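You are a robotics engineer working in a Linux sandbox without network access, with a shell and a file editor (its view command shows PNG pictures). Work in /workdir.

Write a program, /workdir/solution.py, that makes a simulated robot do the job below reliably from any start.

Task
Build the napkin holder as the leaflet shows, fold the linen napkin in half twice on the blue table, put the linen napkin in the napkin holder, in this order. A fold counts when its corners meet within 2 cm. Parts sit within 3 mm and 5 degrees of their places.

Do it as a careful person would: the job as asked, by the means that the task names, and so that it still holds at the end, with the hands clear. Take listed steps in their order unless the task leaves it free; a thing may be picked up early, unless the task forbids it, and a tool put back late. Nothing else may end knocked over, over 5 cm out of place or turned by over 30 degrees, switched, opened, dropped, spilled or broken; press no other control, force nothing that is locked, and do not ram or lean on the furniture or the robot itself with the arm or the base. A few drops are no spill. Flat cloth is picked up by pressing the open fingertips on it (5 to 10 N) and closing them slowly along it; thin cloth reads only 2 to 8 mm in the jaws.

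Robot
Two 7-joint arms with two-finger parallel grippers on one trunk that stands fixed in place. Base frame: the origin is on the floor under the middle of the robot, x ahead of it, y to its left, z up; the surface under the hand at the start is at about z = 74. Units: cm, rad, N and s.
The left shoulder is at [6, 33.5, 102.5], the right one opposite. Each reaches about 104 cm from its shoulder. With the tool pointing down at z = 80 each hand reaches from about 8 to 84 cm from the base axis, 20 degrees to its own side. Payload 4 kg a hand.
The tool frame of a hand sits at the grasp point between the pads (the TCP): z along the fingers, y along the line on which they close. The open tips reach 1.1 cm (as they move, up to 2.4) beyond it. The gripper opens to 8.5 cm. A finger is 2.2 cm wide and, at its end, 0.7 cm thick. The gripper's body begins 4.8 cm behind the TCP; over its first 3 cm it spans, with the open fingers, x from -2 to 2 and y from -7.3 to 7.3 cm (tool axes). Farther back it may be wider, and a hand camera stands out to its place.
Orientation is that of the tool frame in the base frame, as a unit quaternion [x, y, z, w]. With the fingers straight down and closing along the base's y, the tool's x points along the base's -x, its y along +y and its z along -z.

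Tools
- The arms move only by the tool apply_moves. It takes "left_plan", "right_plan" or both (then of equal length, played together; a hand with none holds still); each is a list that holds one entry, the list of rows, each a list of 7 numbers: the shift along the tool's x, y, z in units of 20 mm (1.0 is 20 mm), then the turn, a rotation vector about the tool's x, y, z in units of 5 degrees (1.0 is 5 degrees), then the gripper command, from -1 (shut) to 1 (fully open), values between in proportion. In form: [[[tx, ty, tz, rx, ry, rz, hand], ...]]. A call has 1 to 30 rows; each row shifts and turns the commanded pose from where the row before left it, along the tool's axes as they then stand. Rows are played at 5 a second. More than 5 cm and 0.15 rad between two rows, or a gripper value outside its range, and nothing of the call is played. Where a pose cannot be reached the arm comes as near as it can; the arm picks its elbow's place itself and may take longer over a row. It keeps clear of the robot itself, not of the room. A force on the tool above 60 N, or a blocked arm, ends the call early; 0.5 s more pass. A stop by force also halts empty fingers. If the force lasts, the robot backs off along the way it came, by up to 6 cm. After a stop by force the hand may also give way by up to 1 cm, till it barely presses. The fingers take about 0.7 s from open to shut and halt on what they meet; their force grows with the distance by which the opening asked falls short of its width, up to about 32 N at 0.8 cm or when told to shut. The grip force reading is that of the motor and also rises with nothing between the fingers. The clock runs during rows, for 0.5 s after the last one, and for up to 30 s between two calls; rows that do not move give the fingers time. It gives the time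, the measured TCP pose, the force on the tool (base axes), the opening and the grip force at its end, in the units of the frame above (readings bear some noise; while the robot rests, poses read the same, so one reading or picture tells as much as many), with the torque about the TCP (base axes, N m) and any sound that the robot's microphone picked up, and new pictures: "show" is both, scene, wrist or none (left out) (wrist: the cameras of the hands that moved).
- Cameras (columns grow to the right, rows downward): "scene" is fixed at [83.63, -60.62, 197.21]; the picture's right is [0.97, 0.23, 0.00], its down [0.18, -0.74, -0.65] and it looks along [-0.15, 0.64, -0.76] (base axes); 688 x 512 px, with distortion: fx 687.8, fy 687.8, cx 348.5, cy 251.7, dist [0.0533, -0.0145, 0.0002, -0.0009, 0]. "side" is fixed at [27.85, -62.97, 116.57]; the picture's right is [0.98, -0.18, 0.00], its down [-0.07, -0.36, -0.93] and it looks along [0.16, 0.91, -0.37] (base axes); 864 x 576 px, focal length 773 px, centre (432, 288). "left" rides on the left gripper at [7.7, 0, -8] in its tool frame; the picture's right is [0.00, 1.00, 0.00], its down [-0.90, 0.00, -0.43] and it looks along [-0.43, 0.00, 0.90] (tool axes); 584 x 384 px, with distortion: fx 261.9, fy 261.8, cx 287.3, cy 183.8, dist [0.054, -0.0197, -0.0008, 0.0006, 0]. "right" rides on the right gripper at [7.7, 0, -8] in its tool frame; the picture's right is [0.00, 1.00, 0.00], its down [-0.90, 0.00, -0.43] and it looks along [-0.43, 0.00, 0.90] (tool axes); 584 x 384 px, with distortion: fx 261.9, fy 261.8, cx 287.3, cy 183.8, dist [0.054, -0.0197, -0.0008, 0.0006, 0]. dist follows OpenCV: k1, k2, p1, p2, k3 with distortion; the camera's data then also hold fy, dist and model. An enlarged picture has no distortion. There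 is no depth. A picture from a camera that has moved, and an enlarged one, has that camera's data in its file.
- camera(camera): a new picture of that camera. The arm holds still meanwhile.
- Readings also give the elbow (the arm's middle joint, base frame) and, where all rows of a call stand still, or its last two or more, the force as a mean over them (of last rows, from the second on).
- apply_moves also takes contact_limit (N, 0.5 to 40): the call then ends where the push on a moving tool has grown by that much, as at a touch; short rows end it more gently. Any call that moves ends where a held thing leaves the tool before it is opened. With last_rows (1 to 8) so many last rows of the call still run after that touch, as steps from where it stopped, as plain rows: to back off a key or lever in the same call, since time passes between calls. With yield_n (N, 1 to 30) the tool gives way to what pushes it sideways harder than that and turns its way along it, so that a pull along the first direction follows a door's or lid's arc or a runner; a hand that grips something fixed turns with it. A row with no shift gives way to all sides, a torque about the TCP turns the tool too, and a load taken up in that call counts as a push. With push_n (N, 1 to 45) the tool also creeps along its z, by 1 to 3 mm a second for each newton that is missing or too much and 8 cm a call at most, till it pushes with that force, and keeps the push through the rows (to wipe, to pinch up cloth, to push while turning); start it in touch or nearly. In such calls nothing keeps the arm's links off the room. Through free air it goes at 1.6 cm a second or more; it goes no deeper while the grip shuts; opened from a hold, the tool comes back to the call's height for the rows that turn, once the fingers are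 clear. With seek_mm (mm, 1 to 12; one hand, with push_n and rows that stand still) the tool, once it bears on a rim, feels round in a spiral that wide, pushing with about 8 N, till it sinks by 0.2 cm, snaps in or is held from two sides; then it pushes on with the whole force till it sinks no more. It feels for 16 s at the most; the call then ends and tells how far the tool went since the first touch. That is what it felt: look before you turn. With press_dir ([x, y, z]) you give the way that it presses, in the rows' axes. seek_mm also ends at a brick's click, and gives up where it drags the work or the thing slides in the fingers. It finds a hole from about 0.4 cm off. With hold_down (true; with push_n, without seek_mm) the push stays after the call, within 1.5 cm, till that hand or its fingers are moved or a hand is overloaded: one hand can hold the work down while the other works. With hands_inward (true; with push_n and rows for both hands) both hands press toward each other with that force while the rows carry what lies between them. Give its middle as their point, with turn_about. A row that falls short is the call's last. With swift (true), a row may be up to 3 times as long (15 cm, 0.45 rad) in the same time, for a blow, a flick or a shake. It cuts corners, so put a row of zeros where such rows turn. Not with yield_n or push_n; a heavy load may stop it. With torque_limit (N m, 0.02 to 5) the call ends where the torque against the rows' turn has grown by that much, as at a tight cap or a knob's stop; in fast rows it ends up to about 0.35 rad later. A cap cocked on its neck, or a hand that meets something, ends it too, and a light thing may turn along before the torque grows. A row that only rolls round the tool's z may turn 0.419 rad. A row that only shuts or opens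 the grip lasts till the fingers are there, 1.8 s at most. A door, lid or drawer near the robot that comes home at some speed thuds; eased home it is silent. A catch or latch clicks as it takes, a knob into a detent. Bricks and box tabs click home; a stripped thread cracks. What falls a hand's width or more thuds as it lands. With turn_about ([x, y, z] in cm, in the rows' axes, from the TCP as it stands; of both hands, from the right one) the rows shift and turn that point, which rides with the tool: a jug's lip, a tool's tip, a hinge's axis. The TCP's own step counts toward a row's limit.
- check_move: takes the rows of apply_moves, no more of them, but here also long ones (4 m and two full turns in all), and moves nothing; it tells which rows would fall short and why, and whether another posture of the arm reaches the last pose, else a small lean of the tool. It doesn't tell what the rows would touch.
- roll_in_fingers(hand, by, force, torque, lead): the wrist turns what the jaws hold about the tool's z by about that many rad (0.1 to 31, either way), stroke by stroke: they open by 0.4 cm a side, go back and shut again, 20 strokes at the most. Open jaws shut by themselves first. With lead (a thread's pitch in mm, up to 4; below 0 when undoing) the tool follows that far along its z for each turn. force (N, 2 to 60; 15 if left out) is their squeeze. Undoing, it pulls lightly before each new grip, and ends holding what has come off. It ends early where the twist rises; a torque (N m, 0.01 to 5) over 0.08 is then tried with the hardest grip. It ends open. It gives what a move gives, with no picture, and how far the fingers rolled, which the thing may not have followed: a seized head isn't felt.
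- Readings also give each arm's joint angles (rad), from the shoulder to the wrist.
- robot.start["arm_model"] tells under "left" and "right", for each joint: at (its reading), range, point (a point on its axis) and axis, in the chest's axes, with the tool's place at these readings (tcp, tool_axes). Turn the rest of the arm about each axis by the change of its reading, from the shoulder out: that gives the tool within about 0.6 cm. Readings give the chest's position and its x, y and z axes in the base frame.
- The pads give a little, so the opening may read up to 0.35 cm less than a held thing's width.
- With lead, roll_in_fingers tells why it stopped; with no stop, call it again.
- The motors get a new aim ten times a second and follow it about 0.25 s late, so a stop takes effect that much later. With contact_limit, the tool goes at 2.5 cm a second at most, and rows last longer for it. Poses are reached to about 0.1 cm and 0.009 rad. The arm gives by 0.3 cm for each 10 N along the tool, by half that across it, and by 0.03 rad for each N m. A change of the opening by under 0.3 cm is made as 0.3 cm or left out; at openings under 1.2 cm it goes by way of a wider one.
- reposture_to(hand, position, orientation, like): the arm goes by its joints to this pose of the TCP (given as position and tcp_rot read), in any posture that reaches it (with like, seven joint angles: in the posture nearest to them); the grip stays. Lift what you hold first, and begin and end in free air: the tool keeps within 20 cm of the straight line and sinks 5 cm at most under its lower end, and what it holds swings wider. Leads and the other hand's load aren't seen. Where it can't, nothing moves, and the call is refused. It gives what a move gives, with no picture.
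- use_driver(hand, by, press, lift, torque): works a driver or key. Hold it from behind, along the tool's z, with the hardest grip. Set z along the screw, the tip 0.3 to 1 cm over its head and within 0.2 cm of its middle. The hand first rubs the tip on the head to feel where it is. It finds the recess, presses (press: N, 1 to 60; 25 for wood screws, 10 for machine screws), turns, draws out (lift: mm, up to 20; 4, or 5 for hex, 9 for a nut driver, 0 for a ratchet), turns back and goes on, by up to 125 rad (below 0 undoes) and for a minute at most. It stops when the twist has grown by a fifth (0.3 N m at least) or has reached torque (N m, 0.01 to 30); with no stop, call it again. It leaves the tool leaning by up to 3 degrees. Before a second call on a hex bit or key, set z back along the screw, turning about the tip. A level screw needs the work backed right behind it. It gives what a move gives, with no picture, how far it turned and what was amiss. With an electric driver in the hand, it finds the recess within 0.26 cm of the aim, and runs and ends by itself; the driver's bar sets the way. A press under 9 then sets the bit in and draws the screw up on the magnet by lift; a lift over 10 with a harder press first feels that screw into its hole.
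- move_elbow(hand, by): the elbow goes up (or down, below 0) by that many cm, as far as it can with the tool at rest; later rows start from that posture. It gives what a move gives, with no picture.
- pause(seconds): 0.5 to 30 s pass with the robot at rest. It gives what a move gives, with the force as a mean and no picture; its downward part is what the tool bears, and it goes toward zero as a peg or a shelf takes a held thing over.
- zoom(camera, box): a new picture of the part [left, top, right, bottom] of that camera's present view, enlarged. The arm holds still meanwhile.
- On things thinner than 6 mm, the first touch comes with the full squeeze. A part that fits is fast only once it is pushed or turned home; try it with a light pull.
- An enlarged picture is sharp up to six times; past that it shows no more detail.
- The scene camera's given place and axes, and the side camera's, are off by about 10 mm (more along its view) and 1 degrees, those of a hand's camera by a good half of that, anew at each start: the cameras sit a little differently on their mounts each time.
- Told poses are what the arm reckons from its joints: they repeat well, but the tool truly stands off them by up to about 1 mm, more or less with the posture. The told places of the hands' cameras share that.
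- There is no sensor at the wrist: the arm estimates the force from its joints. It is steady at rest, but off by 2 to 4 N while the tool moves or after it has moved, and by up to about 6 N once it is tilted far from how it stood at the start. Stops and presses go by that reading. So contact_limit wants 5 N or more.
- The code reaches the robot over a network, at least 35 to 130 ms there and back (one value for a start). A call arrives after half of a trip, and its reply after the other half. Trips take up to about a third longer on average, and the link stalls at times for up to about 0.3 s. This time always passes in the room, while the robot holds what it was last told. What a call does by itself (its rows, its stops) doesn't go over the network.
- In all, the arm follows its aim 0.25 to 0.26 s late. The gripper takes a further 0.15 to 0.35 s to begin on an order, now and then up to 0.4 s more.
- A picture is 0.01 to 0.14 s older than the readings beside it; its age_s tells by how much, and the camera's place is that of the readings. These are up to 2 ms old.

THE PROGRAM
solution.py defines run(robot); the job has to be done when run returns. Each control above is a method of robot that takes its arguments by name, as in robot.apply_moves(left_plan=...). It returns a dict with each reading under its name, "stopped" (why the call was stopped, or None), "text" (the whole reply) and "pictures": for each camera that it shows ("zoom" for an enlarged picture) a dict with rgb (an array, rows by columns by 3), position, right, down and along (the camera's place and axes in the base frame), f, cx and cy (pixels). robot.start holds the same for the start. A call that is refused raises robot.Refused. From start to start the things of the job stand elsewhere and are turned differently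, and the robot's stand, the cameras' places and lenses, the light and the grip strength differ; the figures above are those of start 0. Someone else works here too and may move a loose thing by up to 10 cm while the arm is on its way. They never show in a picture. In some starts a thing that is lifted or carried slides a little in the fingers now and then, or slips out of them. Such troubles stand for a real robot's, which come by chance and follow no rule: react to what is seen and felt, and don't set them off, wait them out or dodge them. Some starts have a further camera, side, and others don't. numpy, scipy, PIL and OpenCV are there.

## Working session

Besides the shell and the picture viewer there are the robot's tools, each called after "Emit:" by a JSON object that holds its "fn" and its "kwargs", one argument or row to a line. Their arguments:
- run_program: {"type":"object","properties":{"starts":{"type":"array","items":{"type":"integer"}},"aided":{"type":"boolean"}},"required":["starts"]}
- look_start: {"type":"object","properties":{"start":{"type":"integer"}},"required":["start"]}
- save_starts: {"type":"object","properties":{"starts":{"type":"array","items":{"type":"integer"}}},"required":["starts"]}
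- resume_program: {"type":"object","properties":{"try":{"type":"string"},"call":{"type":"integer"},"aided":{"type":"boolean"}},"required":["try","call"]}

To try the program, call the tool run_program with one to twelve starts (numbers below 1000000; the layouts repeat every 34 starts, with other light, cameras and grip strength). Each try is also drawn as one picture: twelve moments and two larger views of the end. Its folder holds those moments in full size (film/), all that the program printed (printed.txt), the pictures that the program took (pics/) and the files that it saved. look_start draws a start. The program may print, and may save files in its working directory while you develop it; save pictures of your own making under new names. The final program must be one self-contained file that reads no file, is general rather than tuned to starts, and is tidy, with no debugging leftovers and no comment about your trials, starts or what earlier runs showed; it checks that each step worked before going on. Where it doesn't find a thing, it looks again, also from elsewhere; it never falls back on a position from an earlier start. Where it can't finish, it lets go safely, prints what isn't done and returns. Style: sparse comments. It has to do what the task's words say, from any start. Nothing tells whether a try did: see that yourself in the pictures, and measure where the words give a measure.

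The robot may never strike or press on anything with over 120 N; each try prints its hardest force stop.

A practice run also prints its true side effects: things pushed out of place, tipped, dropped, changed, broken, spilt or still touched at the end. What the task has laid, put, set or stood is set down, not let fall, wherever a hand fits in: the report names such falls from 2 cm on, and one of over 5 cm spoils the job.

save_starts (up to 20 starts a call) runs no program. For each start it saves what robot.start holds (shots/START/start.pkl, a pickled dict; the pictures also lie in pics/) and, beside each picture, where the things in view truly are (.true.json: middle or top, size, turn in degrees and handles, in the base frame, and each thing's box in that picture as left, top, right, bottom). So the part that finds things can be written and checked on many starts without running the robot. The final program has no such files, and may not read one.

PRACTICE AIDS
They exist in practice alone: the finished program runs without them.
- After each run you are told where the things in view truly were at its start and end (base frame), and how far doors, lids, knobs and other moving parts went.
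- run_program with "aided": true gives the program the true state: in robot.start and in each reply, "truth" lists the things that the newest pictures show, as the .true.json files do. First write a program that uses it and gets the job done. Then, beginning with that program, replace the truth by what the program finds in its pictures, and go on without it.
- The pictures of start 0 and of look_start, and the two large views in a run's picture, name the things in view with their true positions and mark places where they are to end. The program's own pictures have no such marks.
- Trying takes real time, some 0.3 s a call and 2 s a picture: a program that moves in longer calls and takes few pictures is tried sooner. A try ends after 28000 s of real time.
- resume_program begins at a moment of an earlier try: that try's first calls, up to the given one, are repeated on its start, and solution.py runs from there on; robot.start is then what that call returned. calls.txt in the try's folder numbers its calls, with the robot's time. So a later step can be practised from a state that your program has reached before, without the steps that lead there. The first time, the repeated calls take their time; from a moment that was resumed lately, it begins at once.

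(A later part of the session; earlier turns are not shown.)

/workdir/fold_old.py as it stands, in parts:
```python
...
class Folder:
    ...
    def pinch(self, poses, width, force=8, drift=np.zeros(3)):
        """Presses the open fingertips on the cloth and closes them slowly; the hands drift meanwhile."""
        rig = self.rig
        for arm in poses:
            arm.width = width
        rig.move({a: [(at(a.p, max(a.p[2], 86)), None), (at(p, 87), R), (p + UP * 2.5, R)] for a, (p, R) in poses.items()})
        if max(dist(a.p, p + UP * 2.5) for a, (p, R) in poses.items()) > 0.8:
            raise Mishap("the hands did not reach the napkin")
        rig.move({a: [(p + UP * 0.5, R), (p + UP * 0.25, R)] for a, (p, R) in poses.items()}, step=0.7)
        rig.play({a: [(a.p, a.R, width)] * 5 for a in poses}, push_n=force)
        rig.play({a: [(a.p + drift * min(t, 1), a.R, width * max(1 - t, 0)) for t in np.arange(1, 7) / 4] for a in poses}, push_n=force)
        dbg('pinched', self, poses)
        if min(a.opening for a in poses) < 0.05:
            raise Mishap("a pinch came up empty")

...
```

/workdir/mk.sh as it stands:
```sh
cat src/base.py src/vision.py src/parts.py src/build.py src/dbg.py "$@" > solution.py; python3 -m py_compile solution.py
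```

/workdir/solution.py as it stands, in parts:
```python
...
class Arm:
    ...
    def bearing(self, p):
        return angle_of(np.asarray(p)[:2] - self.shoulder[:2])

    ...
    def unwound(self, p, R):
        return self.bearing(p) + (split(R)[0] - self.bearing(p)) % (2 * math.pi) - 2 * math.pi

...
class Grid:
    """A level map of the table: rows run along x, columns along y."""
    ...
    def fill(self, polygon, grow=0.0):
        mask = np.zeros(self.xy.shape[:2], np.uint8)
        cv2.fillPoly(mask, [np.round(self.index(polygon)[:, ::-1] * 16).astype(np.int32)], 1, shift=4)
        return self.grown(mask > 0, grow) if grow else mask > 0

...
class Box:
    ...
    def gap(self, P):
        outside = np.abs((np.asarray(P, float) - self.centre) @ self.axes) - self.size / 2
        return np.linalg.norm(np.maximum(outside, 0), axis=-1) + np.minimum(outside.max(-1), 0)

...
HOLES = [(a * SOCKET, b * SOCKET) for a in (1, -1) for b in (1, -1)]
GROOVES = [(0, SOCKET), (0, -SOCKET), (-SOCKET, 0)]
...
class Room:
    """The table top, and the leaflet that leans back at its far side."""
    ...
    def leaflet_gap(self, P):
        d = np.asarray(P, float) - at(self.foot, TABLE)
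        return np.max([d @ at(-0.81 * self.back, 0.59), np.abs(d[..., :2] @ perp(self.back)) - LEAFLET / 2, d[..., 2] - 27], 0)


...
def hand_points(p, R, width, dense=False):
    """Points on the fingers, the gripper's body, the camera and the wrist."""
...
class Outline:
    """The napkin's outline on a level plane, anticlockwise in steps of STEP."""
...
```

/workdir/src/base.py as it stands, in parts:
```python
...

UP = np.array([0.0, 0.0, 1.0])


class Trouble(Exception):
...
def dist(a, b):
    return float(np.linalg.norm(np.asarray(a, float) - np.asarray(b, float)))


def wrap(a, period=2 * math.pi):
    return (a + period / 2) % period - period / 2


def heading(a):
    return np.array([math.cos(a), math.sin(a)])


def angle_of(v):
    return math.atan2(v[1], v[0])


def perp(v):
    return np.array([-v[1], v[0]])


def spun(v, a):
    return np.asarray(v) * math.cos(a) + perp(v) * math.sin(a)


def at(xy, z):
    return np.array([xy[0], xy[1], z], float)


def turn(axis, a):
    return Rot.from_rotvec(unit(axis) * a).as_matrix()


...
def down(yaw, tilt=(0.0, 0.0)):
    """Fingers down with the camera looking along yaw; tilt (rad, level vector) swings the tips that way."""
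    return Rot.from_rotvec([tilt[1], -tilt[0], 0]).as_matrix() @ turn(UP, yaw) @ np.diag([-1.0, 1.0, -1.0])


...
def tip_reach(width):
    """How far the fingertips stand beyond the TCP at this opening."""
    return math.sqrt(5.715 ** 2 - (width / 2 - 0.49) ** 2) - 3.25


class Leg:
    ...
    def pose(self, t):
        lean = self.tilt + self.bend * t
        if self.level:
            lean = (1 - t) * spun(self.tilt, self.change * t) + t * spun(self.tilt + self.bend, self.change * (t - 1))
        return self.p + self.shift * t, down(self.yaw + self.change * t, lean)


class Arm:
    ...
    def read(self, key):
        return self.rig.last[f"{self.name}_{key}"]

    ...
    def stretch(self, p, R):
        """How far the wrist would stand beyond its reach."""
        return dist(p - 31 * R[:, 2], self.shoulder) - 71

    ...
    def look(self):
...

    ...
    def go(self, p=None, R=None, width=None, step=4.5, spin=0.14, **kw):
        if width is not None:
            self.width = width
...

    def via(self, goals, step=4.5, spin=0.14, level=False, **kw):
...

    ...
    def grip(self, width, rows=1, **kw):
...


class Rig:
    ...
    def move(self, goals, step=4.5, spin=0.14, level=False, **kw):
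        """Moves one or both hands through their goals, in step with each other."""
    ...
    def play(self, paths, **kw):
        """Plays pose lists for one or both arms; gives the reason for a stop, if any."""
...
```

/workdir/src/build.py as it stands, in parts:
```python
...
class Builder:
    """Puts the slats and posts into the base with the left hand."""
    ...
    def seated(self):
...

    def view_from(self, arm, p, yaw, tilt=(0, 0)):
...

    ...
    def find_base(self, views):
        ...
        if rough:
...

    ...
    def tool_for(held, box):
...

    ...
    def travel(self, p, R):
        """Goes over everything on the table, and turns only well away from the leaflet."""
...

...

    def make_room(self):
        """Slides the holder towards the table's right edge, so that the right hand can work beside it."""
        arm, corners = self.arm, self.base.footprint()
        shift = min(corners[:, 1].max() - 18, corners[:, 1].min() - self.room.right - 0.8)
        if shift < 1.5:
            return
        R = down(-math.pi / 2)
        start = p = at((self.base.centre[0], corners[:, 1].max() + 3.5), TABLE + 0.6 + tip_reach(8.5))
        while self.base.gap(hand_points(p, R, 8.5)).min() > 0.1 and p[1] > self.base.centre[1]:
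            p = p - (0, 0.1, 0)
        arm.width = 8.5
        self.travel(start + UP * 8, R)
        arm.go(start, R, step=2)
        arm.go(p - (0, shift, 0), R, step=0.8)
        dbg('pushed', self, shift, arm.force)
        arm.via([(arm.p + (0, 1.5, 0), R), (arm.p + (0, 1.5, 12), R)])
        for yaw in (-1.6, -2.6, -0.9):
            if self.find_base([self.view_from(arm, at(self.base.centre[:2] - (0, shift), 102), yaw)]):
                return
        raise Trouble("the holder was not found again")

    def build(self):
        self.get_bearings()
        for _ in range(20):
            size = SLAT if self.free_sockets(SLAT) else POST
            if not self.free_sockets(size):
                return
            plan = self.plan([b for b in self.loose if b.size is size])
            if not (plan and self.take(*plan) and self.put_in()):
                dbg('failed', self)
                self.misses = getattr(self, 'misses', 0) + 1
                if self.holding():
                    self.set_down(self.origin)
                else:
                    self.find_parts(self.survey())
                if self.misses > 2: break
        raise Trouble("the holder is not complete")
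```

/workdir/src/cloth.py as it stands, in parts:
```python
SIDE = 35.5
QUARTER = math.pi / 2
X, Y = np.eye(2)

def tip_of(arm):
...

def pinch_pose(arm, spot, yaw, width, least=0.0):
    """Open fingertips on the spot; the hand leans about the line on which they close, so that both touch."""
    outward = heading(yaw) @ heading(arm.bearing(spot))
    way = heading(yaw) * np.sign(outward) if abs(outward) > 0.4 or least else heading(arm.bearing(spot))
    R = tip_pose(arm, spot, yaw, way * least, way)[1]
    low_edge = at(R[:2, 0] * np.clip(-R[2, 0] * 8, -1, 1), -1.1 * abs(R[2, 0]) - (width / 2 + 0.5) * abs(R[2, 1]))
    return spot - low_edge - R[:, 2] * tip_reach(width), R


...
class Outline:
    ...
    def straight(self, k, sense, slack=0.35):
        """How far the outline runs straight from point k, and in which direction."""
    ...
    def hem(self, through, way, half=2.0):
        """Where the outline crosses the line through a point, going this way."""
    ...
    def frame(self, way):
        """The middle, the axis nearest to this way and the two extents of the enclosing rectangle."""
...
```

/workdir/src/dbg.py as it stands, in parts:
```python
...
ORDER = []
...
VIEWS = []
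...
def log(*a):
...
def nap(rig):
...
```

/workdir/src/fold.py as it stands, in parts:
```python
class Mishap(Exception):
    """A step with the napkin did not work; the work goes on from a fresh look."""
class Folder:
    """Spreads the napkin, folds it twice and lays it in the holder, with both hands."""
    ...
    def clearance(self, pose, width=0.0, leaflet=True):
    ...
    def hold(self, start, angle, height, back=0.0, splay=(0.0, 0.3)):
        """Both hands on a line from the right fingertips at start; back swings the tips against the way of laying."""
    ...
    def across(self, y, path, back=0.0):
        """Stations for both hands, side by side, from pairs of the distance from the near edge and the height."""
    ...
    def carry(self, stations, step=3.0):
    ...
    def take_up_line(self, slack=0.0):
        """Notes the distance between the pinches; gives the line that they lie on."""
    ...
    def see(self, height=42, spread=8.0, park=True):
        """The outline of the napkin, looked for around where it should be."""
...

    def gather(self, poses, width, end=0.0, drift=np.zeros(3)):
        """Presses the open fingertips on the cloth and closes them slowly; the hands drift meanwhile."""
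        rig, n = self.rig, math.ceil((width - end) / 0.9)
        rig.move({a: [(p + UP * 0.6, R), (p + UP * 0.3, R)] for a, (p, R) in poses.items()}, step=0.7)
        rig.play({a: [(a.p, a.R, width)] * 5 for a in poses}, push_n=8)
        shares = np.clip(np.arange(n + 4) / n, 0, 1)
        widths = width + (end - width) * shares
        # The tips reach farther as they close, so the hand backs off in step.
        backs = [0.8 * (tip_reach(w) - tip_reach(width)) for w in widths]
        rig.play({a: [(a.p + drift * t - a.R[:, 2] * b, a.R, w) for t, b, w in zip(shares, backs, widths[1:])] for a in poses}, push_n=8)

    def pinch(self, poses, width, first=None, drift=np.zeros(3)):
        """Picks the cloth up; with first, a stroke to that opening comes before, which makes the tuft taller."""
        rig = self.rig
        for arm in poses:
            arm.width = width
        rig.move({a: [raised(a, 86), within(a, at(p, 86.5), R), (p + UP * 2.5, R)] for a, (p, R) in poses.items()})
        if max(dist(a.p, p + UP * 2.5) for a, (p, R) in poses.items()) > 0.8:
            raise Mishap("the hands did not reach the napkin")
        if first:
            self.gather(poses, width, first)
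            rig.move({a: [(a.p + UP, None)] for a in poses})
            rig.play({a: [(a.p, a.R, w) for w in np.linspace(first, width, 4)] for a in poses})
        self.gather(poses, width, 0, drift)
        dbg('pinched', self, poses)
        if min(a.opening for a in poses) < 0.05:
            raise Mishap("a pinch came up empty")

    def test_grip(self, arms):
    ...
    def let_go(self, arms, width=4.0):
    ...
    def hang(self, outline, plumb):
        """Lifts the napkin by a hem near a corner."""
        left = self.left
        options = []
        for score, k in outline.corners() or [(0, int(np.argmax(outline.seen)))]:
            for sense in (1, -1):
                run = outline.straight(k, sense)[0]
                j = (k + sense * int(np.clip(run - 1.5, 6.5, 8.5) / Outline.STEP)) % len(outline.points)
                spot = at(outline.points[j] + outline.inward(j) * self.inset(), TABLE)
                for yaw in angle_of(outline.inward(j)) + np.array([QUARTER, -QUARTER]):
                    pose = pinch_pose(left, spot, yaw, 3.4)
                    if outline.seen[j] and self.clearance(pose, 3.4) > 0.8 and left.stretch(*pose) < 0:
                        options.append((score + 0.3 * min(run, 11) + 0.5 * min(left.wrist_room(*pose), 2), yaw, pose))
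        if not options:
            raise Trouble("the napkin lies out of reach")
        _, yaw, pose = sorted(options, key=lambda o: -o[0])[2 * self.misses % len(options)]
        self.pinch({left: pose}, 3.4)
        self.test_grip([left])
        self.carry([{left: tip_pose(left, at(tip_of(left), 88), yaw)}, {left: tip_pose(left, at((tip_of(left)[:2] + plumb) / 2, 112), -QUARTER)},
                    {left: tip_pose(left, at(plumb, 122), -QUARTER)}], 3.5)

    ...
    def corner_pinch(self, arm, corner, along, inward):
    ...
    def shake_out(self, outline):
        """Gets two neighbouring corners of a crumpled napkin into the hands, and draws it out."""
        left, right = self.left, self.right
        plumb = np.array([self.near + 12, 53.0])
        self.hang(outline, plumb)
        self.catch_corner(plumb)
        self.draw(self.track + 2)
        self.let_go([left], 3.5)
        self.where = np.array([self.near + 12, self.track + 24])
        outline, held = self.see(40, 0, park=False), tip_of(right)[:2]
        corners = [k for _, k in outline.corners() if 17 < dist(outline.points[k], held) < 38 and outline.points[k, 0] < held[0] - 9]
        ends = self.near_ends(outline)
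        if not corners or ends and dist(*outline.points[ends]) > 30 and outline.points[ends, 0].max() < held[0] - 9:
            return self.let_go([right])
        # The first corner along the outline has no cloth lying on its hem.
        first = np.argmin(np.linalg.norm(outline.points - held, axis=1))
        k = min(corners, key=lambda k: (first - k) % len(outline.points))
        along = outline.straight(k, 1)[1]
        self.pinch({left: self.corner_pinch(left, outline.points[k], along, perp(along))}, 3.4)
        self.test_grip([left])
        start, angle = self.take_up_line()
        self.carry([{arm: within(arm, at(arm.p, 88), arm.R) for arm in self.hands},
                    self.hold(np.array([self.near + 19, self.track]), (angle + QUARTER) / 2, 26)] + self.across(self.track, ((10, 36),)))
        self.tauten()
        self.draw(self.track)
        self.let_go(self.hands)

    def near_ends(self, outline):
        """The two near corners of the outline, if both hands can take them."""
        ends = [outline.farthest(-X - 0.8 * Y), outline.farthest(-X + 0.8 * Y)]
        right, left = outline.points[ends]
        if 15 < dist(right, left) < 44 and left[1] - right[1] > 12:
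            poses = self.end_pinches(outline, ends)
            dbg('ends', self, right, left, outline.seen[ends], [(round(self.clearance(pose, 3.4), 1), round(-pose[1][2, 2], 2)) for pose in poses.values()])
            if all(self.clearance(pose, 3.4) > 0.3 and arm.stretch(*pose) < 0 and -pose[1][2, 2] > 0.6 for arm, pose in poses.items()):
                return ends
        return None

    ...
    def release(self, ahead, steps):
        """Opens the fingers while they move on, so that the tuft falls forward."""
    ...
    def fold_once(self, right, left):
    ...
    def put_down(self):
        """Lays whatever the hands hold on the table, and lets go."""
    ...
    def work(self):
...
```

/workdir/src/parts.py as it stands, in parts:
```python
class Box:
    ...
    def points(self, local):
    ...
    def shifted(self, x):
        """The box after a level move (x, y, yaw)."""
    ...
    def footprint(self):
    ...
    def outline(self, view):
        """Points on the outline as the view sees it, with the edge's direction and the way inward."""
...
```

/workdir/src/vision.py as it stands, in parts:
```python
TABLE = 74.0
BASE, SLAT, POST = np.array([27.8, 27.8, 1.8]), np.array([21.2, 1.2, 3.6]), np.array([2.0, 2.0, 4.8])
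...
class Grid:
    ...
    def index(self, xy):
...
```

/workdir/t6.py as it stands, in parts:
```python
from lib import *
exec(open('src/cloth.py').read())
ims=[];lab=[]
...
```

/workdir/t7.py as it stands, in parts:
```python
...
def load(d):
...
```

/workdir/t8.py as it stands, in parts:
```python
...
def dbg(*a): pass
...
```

View /workdir/v/a.jpg

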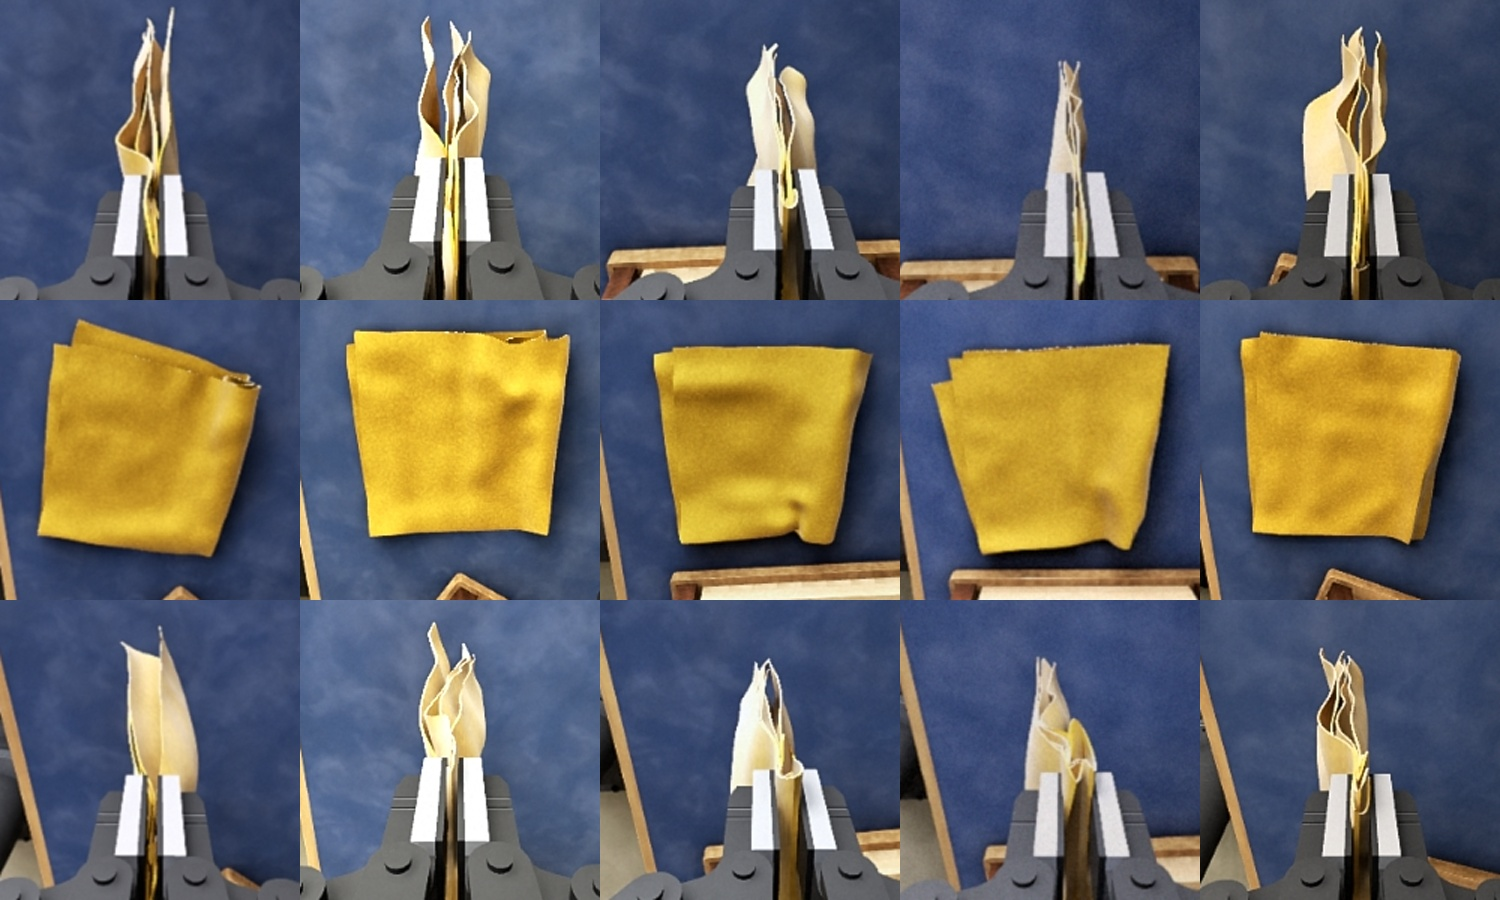

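```bash
cd /workdir; for s in 15 16 20 23 25 28; do echo == $s; grep -B4 -A2 "combed" runs/046_start$s/log.txt | grep -E "middles|pinched|combed|hung|seen" | sed -E 's/ +/ /g; s/^\[[^]]*\] //; s/hidden [0-9]+//; s/pairs.*//' | cut -c1-200; done
```

```text
== 15
seen area 0.912 M [54.77 52.71] a -0.03 size 33.21 35.82  K [[67.8,35.1,75.7],[38.3,35.5,74.1],[38.7,71.1,74.1],[68.2,69.5,74.3]] 
middles 32.8 -0.31 [35.21 35.41] 0.912 [56.17 35.3 ] [56.63 70.51]
pinched r [56.28 38.36 74.71] lean 0.67 F 9.8 w 0.2 l [56.79 69.5 73.99] lean 0.00 F 7.1 w 0.2
combed w 0.2 0.16 F1 near [-0.1 0.5 0. ] far [0. 0.5 0.1] z [74.1 74.1 74.1 74.2]
hung w 0.2 0.16 F1 near [0. 2.3 1.1] far [0.2 0.8 0. ] z [80.4 79.3 79.9 79.9]
seen area 0.516 M [54.24 45.6 ] a 0.01 size 36.37 18.56  F1 near [0.6 0.2 0. ] far [0.6 0.2 0. ] z [74.1 74.1 74.1 74.1]
== 16
seen area 0.906 M [47.87 45.97] a 0.02 size 33.40 36.27  K [[31.3,63.7,74.1],[32.5,28.2,74.5],[61.9,29.4,76.1],[60.9,64.0,74.4]] 
middles 30.0 -0.15 [34.97 35.55] 0.906 [50.1 28.85] [48.93 63.8 ]
pinched r [50.26 31.21 74.32] lean 0.29 F 8.5 w 0.19 l [49.11 62.73 74.07] lean 0.00 F 7.5 w 0.19
combed w 0.19 0.19 F1 near [-0.1 0.5 0.8] far [0.2 0.3 0. ] z [74.9 74.1 74.1 74.1]
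hung w 0.19 0.19 F1 near [0.8 1.8 0.7] far [0.5 1. 0.5] z [80.8 80.1 79.8 80.3]
seen area 0.514 M [49.7 39.41] a 0.00 size 36.73 18.55  F1 near [0.8 0.3 0.7] far [ 0.6 -0.4 0. ] z [74.8 74.1 74.1 74.1]
== 20
seen area 0.881 M [54.26 42.32] a -0.00 size 31.88 36.75  K [[66.8,24.9,75.2],[38.6,25.4,74.1],[39.0,61.0,74.1],[66.0,59.5,74.3]] 
middles 28.8 -0.29 [35.25 34.86] 0.881 [56.17 25.1 ] [56.48 60.35]
pinched r [56.36 27.78 74.4 ] lean 0.33 F 9.3 w 0.2 l [56.48 59.32 74.01] lean 0.00 F 7.7 w 0.2
combed w 0.2 0.2 F1 near [0. 0.6 0.4] far [0.3 0.8 0.1] z [74.5 74.1 74.1 74.2]
hung w 0.2 0.2 F1 near [0.8 1.8 0.4] far [1.1 0. 0.6] z [80.1 79.7 79.9 80.5]
seen area 0.518 M [55.03 29.51] a 0.00 size 36.90 18.27  F1 near [1.1 0.3 0.2] far [ 1.1 -0.2 0. ] z [74.3 74.1 74.1 74.1]
== 23
seen area 0.891 M [54.82 50.43] a 0.06 size 32.24 36.28  K [[65.7,68.3,74.4],[67.2,33.7,74.3],[40.2,32.0,74.1],[38.0,67.5,74.1]] 
middles 28.0 -0.01 [35.4 34.95] 0.891 [57.89 33.26] [55.77 68.6 ]
pinched r [58.13 36.19 74.84] lean 0.75 F 11.1 w 0.21 l [55.91 67.66 74.11] lean 0.00 F 7.8 w 0.21
combed w 0.21 0.17 F1 near [-0.1 0. 0. ] far [-0.3 0. 0.2] z [74.1 74.1 74.1 74.3]
hung w 0.21 0.17 F1 near [-0.4 -0.1 0.6] far [-0.1 0.7 -0.1] z [79.7 79.1 80.1 80. ]
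seen area 0.502 M [53.85 43.3 ] a -0.02 size 36.40 18.38  F1 near [-0.2 -0.3 0. ] far [-0.1 0.5 0.2] z [74.1 74.1 74.1 74.3]
== 25
seen area 0.965 M [53.93 43.19] a -0.01 size 36.06 35.44  K [[70.1,60.8,75.3],[70.5,25.8,75.1],[36.2,25.7,74.1],[36.9,61.2,74.1]] 
middles 30.0 0.29 [34.5 34.98] 0.965 [54. 26.] [54.48 60.5 ]
pinched r [54.11 28.35 74.42] lean 0.31 F 8.3 w 0.19 l [54.63 59.5 74.07] lean 0.00 F 7.0 w 0.19
combed w 0.19 0.19 F1 near [-0.4 0.2 0.1] far [ 0. -0.1 0.2] z [74.2 74.1 74.1 74.3]
hung w 0.19 0.19 F1 near [0.3 4.3 0. ] far [-0.1 2.6 0. ] z [79.9 79.9 80.2 80.2]
seen area 0.518 M [54.29 32.22] a 0.01 size 36.06 18.77  F1 near [0.2 0.6 0.1] far [-0.1 0.2 0.1] z [74.2 74.1 74.1 74.2]
== 28
seen area 0.891 M [54.3 42.91] a -0.02 size 32.89 36.00  K [[38.7,60.9,74.1],[38.5,25.4,74.1],[67.1,25.4,75.5],[68.4,60.1,75.1]] 
middles 29.2 0.09 [34.65 35. ] 0.891 [56.16 25.89] [56.41 60.53]
pinched r [56.39 28.28 74.47] lean 0.37 F 8.2 w 0.21 l [56.59 59.54 74.07] lean 0.00 F 7.5 w 0.21
combed w 0.21 0.21 F1 near [-0.1 0.3 0.1] far [0.2 0.2 0. ] z [74.4 74.3 74.4 74.4]
hung w 0.21 0.21 F1 near [1. 2.8 0.3] far [0.3 0. 0.2] z [79.8 79.5 80. 80.2]
seen area 0.508 M [54.17 31.62] a 0.01 size 36.31 18.47  F1 near [0.4 0.2 0.1] far [ 0.4 -0.1 0.1] z [74.5 74.4 74.3 74.4]
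```

```bash
cd /workdir; python3 - <<'E'
import re
s=open('src/build.py').read()
a=s.index('    def make_room(self):'); b=s.index('    def build(self):')
s=s[:a]+'''    def slide_base(self, offset, moves):
        """Pushes on the base's left side with the open fingertips, this far from its middle, through these level moves."""
        arm, base = self.arm, self.base
        skew = wrap(base.yaw, QUARTER)
        R, out = down(skew - QUARTER), at(heading(skew + QUARTER), 0)
        p = at(base.centre[:2] + heading(skew) * offset, TABLE + 0.6 + tip_reach(8.5)) + out * (BASE[1] / 2 + 1.2)
        held = Box(BASE, R.T @ (base.centre - p), R.T @ base.axes)
        arm.width = 8.5
        self.travel(p + out * 2.3 + UP * 8, R)
        arm.go(p + out * 2.3, R, step=2)
        arm.via([(p, R)] + [self.tool_for(held, base.shifted(move)) for move in moves], step=0.8, spin=0.04)
        dbg('pushed', self, offset, moves[-1], arm.force)
        arm.via([(arm.p + (0, 1.5, z), None) for z in (0, 12)])
        for yaw in (-1.6, -2.6, -0.9):
            if self.find_base([self.view_from(arm, at(base.centre[:2] + moves[-1][:2], 102), yaw)]):
                return
        raise Trouble("the holder was not found again")

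    def make_room(self):
        """Sets the holder square at the table's right edge, so that the right hand can work beside it."""
        for _ in range(3):
            skew, corners = wrap(self.base.yaw, QUARTER), self.base.footprint()
            room = corners[:, 1].min() - self.room.right - 0.8
            shift = min(corners[:, 1].max() - 17, room)
            if abs(skew) > 0.17 and room > -2:
                lever = heading(skew) * math.copysign(9.4, skew)
                self.slide_base(math.copysign(7.5, skew), [at(spun(lever, a) - lever, a) for a in -skew * np.linspace(0.2, 1, 5)])
            elif shift > 1.5:
                self.slide_base(0, [np.array([0, -shift, -skew * min(1, shift / 4)])])
            else:
                return

'''+s[b:]
open('src/build.py','w').write(s)

s=open('src/base.py').read()
s=s.replace("UP = np.array([0.0, 0.0, 1.0])\n","UP = np.array([0.0, 0.0, 1.0])\nQUARTER = math.pi / 2\n")
open('src/base.py','w').write(s)
s=open('src/cloth.py').read()
s=s.replace("QUARTER = math.pi / 2\n","")
s=s.replace('''def pinch_pose(''','''def apart(one, other):
    """Roughly the gap between two hands in these poses."""
    balls = np.array([(0, 0, 0, 2.5), (0, 4, -6, 3.3), (0, -4, -6, 3.3), (7.7, 0, -9, 4), (0, 0, -14, 5.5), (0, 0, -22, 6), (0, 0, -31, 6.5), (0, 0, -40, 6.5)])
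    a, b = (p + balls[:, :3] @ R.T for p, R in (one, other))
    return (np.linalg.norm(a[:, None] - b, axis=2) - balls[:, 3] - balls[:, 3:]).min()


def pinch_pose(''')
open('src/cloth.py','w').write(s)

s=open('src/fold.py').read()
old=s[s.index("        corners = [k for _, k in outline.corners() if 17"):s.index("        self.test_grip([left])\n        start, angle = self.take_up_line()")]
new='''        # The first corner along the outline has no cloth lying on its hem.
        first, poses = np.argmin(np.linalg.norm(outline.points - held, axis=1)), []
        for k in sorted((k for _, k in outline.corners()), key=lambda k: (first - k) % len(outline.points)):
            corner, along = outline.points[k], outline.straight(k, 1)[1]
            p, R = self.corner_pinch(left, corner, along, perp(along))
            if 23 < dist(corner, held) < 38 and corner[0] < held[0] - 9 and corner[1] > held[1] + 6:
                poses += [(p, R)] * bool(min(apart((p + UP * z, R), (right.p, right.R)) for z in (0, 10)) > 3)
        ends = self.near_ends(outline)
        if not poses or ends and dist(*outline.points[ends]) > 30 and outline.points[ends, 0].max() < held[0] - 9:
            return self.let_go([right])
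        self.pinch({left: poses[0]}, 3.4)
'''
s=s.replace(old,new)
s=s.replace('''            if all(self.clearance(pose, 3.4) > 0.3 and arm.stretch(*pose) < 0 and -pose[1][2, 2] > 0.6 for arm, pose in poses.items()):
''','''            if apart(*poses.values()) > 1 and all(self.clearance(pose, 3.4) > 0.3 and -pose[1][2, 2] > 0.6 for pose in poses.values()):
''')
s=s.replace("def gather(self, poses, width, end=0.0, drift=np.zeros(3)):","def gather(self, poses, width, end=0.0, drift=np.zeros(3), force=8):")
s=s.replace("* 5 for a in poses}, push_n=8)","* 5 for a in poses}, push_n=force)").replace("for a in poses}, push_n=8)","for a in poses}, push_n=force)")
s=s.replace("def pinch(self, poses, width, first=None, drift=np.zeros(3)):","def pinch(self, poses, width, first=None, drift=np.zeros(3), force=8):")
s=s.replace("self.gather(poses, width, 0, drift)","self.gather(poses, width, 0, drift, force)")
open('src/fold.py','w').write(s)
E
cat > exp.py <<'E'
import os
def ticket(tag):
    for k in range(100):
        try: os.mkdir(f'/tmp/ticket_{tag}_{k}'); return k
        except OSError: pass
def kk(rig):
    rig.left.look(); return np.array(nap(rig)['own_corners'])[ORDER]
def mid_poses(f,outline,w,inset=1.5):
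    middle, axis, _, _ = outline.frame(X)
    u, yaw, poses = perp(axis), angle_of(axis) - QUARTER, {}
    for arm, side, least, i in ((f.right, -1, 0.3, 1.5), (f.left, 1, 0.0, inset)):
        spot = outline.hem(middle, u * side) - u * side * i
        ends = [outline.hem(outline.hem(middle, u * side) - u * side * 2.5, axis * end, 1.0) for end in (1, -1)]
        poses[arm] = pinch_pose(arm, at(spot + axis * (axis @ (np.mean(ends, 0) - spot)), TABLE), yaw, w, least)
    return poses
def unjam(f):
    left=f.left; p, R = left.p, left.R; ws=[left.opening]
    for roll in (0.5, -0.5, 0.7, -0.7):
        if left.opening < 0.85: break
        left.go(p + UP * 0.2, R, width=1.8); left.go(p + UP * 0.05, turn(UP, roll) @ R); left.grip(0); left.go(p, R); ws.append(left.opening)
    return ws
def moved(k0,k1):
    d=k1-k0
    return f"top {d[0,0]:.1f} {-d[3,0]:.1f} excess {d[0,0]-d[1,0]:.1f} {d[2,0]-d[3,0]:.1f}"
def grab(f,poses,w,first,force):
    rig=f.rig
    if tip_of(f.left)[2]>80:
        try: f.pinch(poses,w,first=first,force=force)
        except Mishap: pass
        return
    for a in poses: a.width=w
    rig.move({a:[(p+UP*2.5,R)] for a,(p,R) in poses.items()})
    if first:
        f.gather(poses,w,first); rig.move({a: [(a.p + UP, None)] for a in poses}); rig.play({a: [(a.p, a.R, x) for x in np.linspace(first, w, 4)] for a in poses})
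    f.gather(poses,w,0,force=force)
def trial(f,outline,w,first,force,inset):
    rig=f.rig; poses=mid_poses(f,outline,w,inset); k0=np.array(nap(rig)['own_corners'])[ORDER]
    grab(f,poses,w,first,force); wr=f.right.opening; ws=unjam(f); k1=kk(rig)
    n=math.ceil(w/0.9)
    rig.play({a:[(a.p+a.R[:,2]*0.8*(tip_reach(0)-tip_reach(x)),a.R,x) for x in list(np.linspace(0,w+0.5 if w<8 else w,n+1)[1:])+[min(w+0.5,8.5)]*2] for a in poses},push_n=5)
    rig.move({a:[(p+UP*2.5,R)] for a,(p,R) in poses.items()},step=1.5); k2=kk(rig)
    log(f"TRIAL w{w} f{first} F{force} i{inset} | {moved(k0,k1)} | wl {ws} wr {wr} | rest {moved(k0,k2)} v{len(VIEWS)-2}")
def edge_lay(f,y):
    f.carry(f.across(y, ((-7, 19), (-7, 10), (2, 8), (10, 5), (18.5, 1.4)), 0.3))
    f.release(X, ((0, 0.6), (0.2, 1.5), (0.8, 2.5), (1.5, 3.5), (2.2, 4), (3, 4), (4, 4)))
    f.where = np.array([f.near + 14, y + f.span / 2])
def cycle(f,outline,way,w,inset,drift,tilt,force,y):
    rig=f.rig; middle, axis, _, width = outline.frame(way)
    u,poses=perp(axis),{}; yaw=angle_of(u)-math.pi
    for arm, side, least in ((f.right, -1, 0.3 if way[0] else 0.1), (f.left, 1, 0.0)):
        s = at(outline.hem(middle + u * side * (width / 2 - 1.9), axis, 0.8) - axis * inset,TABLE)
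        p,R=pinch_pose(arm, s, yaw, w, least)
        T=Rot.from_rotvec(np.cross(-UP,at(-axis,0))*tilt).as_matrix()
        poses[arm]=(s+T@(p-s)+UP*abs(tilt)*(w/2+0.5),T@R)
    log(f"CYCLE way {way} w{w} i{inset} d{drift} t{tilt} F{force}")
    f.pinch(poses,w,drift=at(-drift*axis,0),force=force)
    start, angle = f.take_up_line()
    f.carry([f.hold(start - axis, angle, 8), f.hold(start - axis * 5, angle, 20)]); dbg('hung',f)
    if not way[0]: f.carry(f.across(y,((5,20),)))
    edge_lay(f,y)
    return f.see(36,0)
TRIALS=[(8.5,None,8,1.5),(8.5,5,8,1.5),(8.5,None,18,1.5),(6.2,None,8,1.5),(6.2,None,18,1.5),(4.6,None,14,1.5),(7.2,None,12,0.7)]
CYCLES=[(6.4,2.5,3.2,0,8),(6.4,2.5,3.2,0.1,8),(8.5,3.5,4.2,0,8),(6.4,2.5,0,0.05,8),(6.4,2.5,3.2,0,18),(4.6,1.6,2.3,0.1,16)]
def stow(f,middles):
    rig=f.rig; v=V
    dbg('flat',f); f.fold_once(*middles); o=f.see(40,0)
    if abs(o.frame(X)[2]-SIDE-0.6)>1.5 or abs(o.frame(X)[3]-SIDE/2-0.3)>1.5: raise Mishap('F1')
    if v%3:
        for k in range(7): trial(f,o,*TRIALS[(k+v)%7])
        o=f.see(40,0)
    w,first,force,inset=TRIALS[(0,2,4)[v//3%3]]; k0=np.array(nap(rig)['own_corners'])[ORDER]
    grab(f,mid_poses(f,o,w,inset),w,first,force); ws=unjam(f); log(f"F2 w{w} F{force} {moved(k0,kk(rig))} wl {ws}")
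    start, angle = f.take_up_line(-0.1)
    f.carry([f.hold(start, angle, 8), f.hold(start, angle, 19)]); dbg('hung',f)
    y=f.lane+3
    edge_lay(f,y+(5 if v%2 else 0)); o=f.see(36,0); k=0
    try:
        while rig.last['t']<LIMIT+200 and max(o.frame(X)[2:])<23:
            o=cycle(f,o,-Y if v%2 and k==0 else X,*CYCLES[(k+v//2)%6],y); k+=1
    except Mishap as m: log('stop',m); f.put_down()
Folder.fold_and_stow=stow
def run(robot):
    global LIMIT,V
    rig=Rig(robot); V=ticket('047'); log('variant',V,time.ctime())
    try:
        b=Builder(rig); b.build(); b.make_room()
        f=Folder(rig,b.room,b.base,b.seated()); log('lane',round(f.lane,1),round(f.near,1),time.ctime())
        LIMIT=rig.last['t']+330
        f.work()
    except Exception: log(traceback.format_exc())
    log('DONE',time.ctime())
E
sh mk.sh src/cloth.py src/fold.py exp.py; python3 undef.py; cat t8.py | head -30
```

```text
undefined {'SWEEPS'}
self.? set()
unused []
import sys,pickle,glob,os
exec(''.join(open(f'src/{n}.py').read() for n in 'base vision parts build cloth fold'.split()))
def dbg(*a): pass
class R: start={}
for d,(rd,T) in pickle.load(open('rooms.pkl','rb')).items():
    room=Room.__new__(Room); room.__dict__.update(rd); room.grid=Grid((14, -22), (96, 112), 0.3)
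    rig=Rig(R); b=Builder(rig); b.room=room; b.base=Box(BASE,T['centre'],turn(UP,math.radians(T['yaw']))); b.filled=GROOVES+HOLES
    f=Folder(rig,room,b.base,b.seated())
    print(d[5:],T['centre'][:2],T['yaw'],'near %.1f lane %.1f track %.1f far +%.1f'%(f.near,f.lane,f.track,f.far-f.near),'foot',room.foot.round(1),room.back.round(2),'depth',[round(float(room.leaflet_gap(at((f.near,y),TABLE)))/.81,1) for y in (f.track,f.track+33)])
```

```bash
cd /workdir; cat > mock.py <<'E'
import sys,pickle,os
os.makedirs('/tmp/mock',exist_ok=True); src=open('solution.py').read(); rooms=pickle.load(open('rooms.pkl','rb')); os.chdir('/tmp/mock')
exec(src)
class Fake:
    def __init__(s):
        s.start={'t':0,'text':'','stopped':None}
        for n,p in (('left',[41,45,109]),('right',[37,0,107])):
            s.start.update({n+'_position':p,n+'_tcp_rot':Rot.from_matrix(down(-2)).as_quat(),n+'_ft_force':[0,0,0],n+'_gripper_width':8.5,n+'_grip_force':0,n+'_joint angles':[0]*7})
        s.s=dict(s.start); s.least=0.3
    def apply_moves(s,**kw):
        for n in ('left','right'):
            if n+'_plan' in kw:
                rows=kw[n+'_plan'][0]; assert 1<=len(rows)<=30
                p=np.array(s.s[n+'_position'],float); R=Rot.from_quat(s.s[n+'_tcp_rot']).as_matrix()
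                for r in rows:
                    r=np.array(r); assert np.linalg.norm(r[:3])*2<=5.001 and np.linalg.norm(r[3:6])*math.radians(5)<=0.1501,r
                    p=p+R@r[:3]*2; R=R@Rot.from_rotvec(r[3:6]*math.radians(5)).as_matrix()
                s.s.update({n+'_position':p,n+'_tcp_rot':Rot.from_matrix(R).as_quat(),n+'_gripper_width':max((r[6]+1)*4.25,s.least)})
                a=Arm(None,n); s.s[n+'_joint angles']=[0]*6+[(a.unwound(p,R)-a.bearing(p)+math.pi)*a.roll_sign]
        s.s['t']+=len(rows)*0.2+0.6
        if 'right_position' in s.s:
            g=apart(*[(np.array(s.s[n+'_position'],float),Rot.from_quat(s.s[n+'_tcp_rot']).as_matrix()) for n in ('left','right')])
            if g<1: print('apart',round(g,1),[x.name+':'+str(x.lineno) for x in traceback.extract_stack()[-7:-4]])
        return dict(s.s)
    def pause(s,seconds): return dict(s.s)
def setup(k):
    d,(rd,T)=list(rooms.items())[k]
    room=Room.__new__(Room); room.__dict__.update(rd); room.grid=Grid((14, -22), (96, 112), 0.3)
    rig=Rig(Fake()); b=Builder(rig); b.room=room; b.base=Box(BASE,T['centre'],turn(UP,math.radians(T['yaw']))); b.filled=GROOVES+HOLES
    return rig,b
def rect(f,c,l,w):
    return Outline(f.grid,f.grid.fill(np.array(c)+np.array([(-l,-w),(l,-w),(l,w),(-l,w)])/2),f.table|True)
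Arm.look=lambda s:None
E
cat > /tmp/m1.py <<'E'
exec(open('/workdir/mock.py').read())
_dbg=dbg
def dbg(tag,s,*a):
    if tag=='pushed': s.base=s.base.shifted(a[1]); print('  pushed',a[0],a[1],s.arm.p,'leaflet',s.room.leaflet_gap(hand_points(s.arm.p,s.arm.R,8.5)).min().round(1),'solid',min(x.gap(hand_points(s.arm.p,s.arm.R,8.5,True)).min() for x in s.seated()).round(1))
Builder.find_base=lambda s,v:True
for k in range(len(rooms)):
    rig,b=setup(k); print(list(rooms)[k],b.base.centre,round(math.degrees(wrap(b.base.yaw,QUARTER))),round(b.room.right,1)); b.make_room()
    f=Folder(rig,b.room,b.base,b.seated()); print('  ->',b.base.centre,round(math.degrees(wrap(b.base.yaw,QUARTER))),'lane',round(f.lane,1))
nap=lambda rig:{'own_corners':np.zeros((4,3)),'top_z':0}; ORDER[:]=[0,1,2,3]; LIMIT=100
seq=[]
def see(s,*a): 
    seq.append(1); return rect(s,s.where,*( (36,18) if len(seq)<=(2 if V%3 else 1) else (18,18)))
Folder.see=see
for V in (0,1,2,3):
    seq.clear(); rig.last['t']=rig.robot.s['t']=0
    stow(f,(np.array([f.near+21,f.track-1]),np.array([f.near+21,f.track+34])))
print(open('log.txt').read()[-600:])
E
python3 /tmp/m1.py 2>&1 | tail -70
```

```text
apart -6.7 ['view_from:566', 'via:156', 'move:185']
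  -> [42.48  8.63 74.9 ] 0 lane 25.5
runs/039_start3 [55.9 12.4 74.9] 12 -9.4
  pushed 7.5 [ 0.21 -1.95 -0.21] [63.61 25.55 75.65] leaflet 9.0 solid 0.3
  pushed 0 [ 0.   -5.15 -0.  ] [56.11 20.4  75.65] leaflet 15.7 solid 1.1
  -> [56.11  5.3  74.9 ] 0 lane 22.2
runs/039_start33 [53.6  3.5 74.9] 15 -14.5
  pushed 7.5 [ 0.32 -2.43 -0.26] [61.42 16.17 75.65] leaflet 7.9 solid 0.3
  -> [53.92  1.07 74.9 ] 0 lane 18.0
runs/039_start8 [45.4 16.2 74.9] 5 -9.4
  pushed 0 [ 0.   -9.74 -0.09] [45.4  21.56 75.65] leaflet 20.7 solid 1.1
apart -4.3 ['view_from:566', 'via:156', 'move:185']
  -> [45.4   6.46 74.9 ] 0 lane 25.9
runs/039_start9 [51.3 14.3 74.9] 4 -4.3
  pushed 0 [ 0.   -2.96 -0.05] [51.03 26.43 75.65] leaflet 16.4 solid 1.1
  -> [51.3  11.34 74.9 ] 1 lane 30.5
runs/040_start0 [56.6  6.3 74.9] -6 -9.7
  -> [56.6  6.3 74.9] -6 lane 24.6
runs/040_start13 [53.1  7.3 74.9] 0 -9.4
  pushed 0 [ 0. -2. -0.] [53.1  20.4  75.65] leaflet 13.8 solid 1.1
  -> [53.1  5.3 74.9] 0 lane 22.2
runs/040_start15 [53.7 12.3 74.9] -42 -9.4
  pushed -7.5 [-2.41 -6.29  0.73] [43.79 21.11 75.65] leaflet 25.8 solid 0.3
  -> [51.29  6.01 74.9 ] 0 lane 25.4
runs/040_start16 [49.5  8.9 74.9] -22 -9.4
  pushed -7.5 [-0.68 -3.52  0.38] [41.32 20.48 75.65] leaflet 19.4 solid 0.3
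apart -0.7 ['view_from:566', 'via:156', 'move:185']
  -> [48.82  5.38 74.9 ] 0 lane 22.3
runs/040_start19 [48.  11.2 74.9] -40 -9.4
  pushed -7.5 [-2.2  -6.04  0.7 ] [38.3  20.26 75.65] leaflet 25.1 solid 0.3
apart -3.6 ['view_from:566', 'via:156', 'move:185']
  -> [45.8   5.16 74.9 ] 0 lane 24.6
runs/040_start20 [54.4  3.8 74.9] 2 -14.5
  -> [54.4  3.8 74.9] 2 lane 21.2
runs/040_start23 [53.8 10.8 74.9] -34 -9.4
  pushed -7.5 [-1.61 -5.26  0.59] [44.69 20.64 75.65] leaflet 20.8 solid 0.3
  -> [52.19  5.54 74.9 ] 0 lane 22.4
runs/040_start25 [52.5  6.8 74.9] 1 -9.4
  -> [52.5  6.8 74.9] 1 lane 23.9
runs/040_start3 [55.6  9.  74.9] 7 -9.4
  pushed 0 [ 0.   -2.11 -0.06] [54.73 21.97 75.65] leaflet 16.6 solid 1.1
  -> [55.6   6.89 74.9 ] 3 lane 24.6
runs/040_start33 [53.6  3.5 74.9] 15 -14.5
  pushed 7.5 [ 0.32 -2.43 -0.26] [61.42 16.17 75.65] leaflet 7.9 solid 0.3
  -> [53.92  1.07 74.9 ] 0 lane 18.0
runs/040_start61 [43.7 13.1 74.9] -28 -4.6
  pushed -7.5 [-1.1  -4.41  0.49] [35.1  23.79 75.65] leaflet 23.8 solid 0.3
apart -6.6 ['view_from:566', 'via:156', 'move:185']
  -> [42.6   8.69 74.9 ] 0 lane 25.6
runs/040_start7 [54.8 13.5 74.9] -9 -5.2
  pushed 0 [ 0.   -2.    0.08] [55.99 26.56 75.65] leaflet 16.5 solid 3.4
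  -> [54.8 11.5 74.9] -5 lane 30.5
apart 0.9 ['cycle:1525', 'carry:1102', 'move:185']
apart 0.9 ['cycle:1525', 'carry:1102', 'move:185']
0.] w6.4 i2.5 d3.2 t0 F18
F2 w8.5 F18 top 0.0 -0.0 excess 0.0 0.0 wl [0.3]
CYCLE way [-0. -1.] w6.4 i2.5 d3.2 t0.1 F8
CYCLE way [1. 0.] w8.5 i3.5 d4.2 t0 F8
CYCLE way [1. 0.] w6.4 i2.5 d0 t0.05 F8
CYCLE way [1. 0.] w6.4 i2.5 d3.2 t0 F18
CYCLE way [1. 0.] w4.6 i1.6 d2.3 t0.1 F16
CYCLE way [1. 0.] w6.4 i2.5 d3.2 t0 F8
CYCLE way [1. 0.] w6.4 i2.5 d3.2 t0.1 F8
CYCLE way [1. 0.] w8.5 i3.5 d4.2 t0 F8
CYCLE way [1. 0.] w6.4 i2.5 d0 t0.05 F8
CYCLE way [1. 0.] w6.4 i2.5 d3.2 t0 F18
CYCLE way [1. 0.] w4.6 i1.6 d2.3 t0.1 F16
CYCLE way [1. 0.] w6.4 i2.5 d3.2 t0 F8
CYCLE way [1. 0.] w6.4 i2.5 d3.2 t0.1 F8
```

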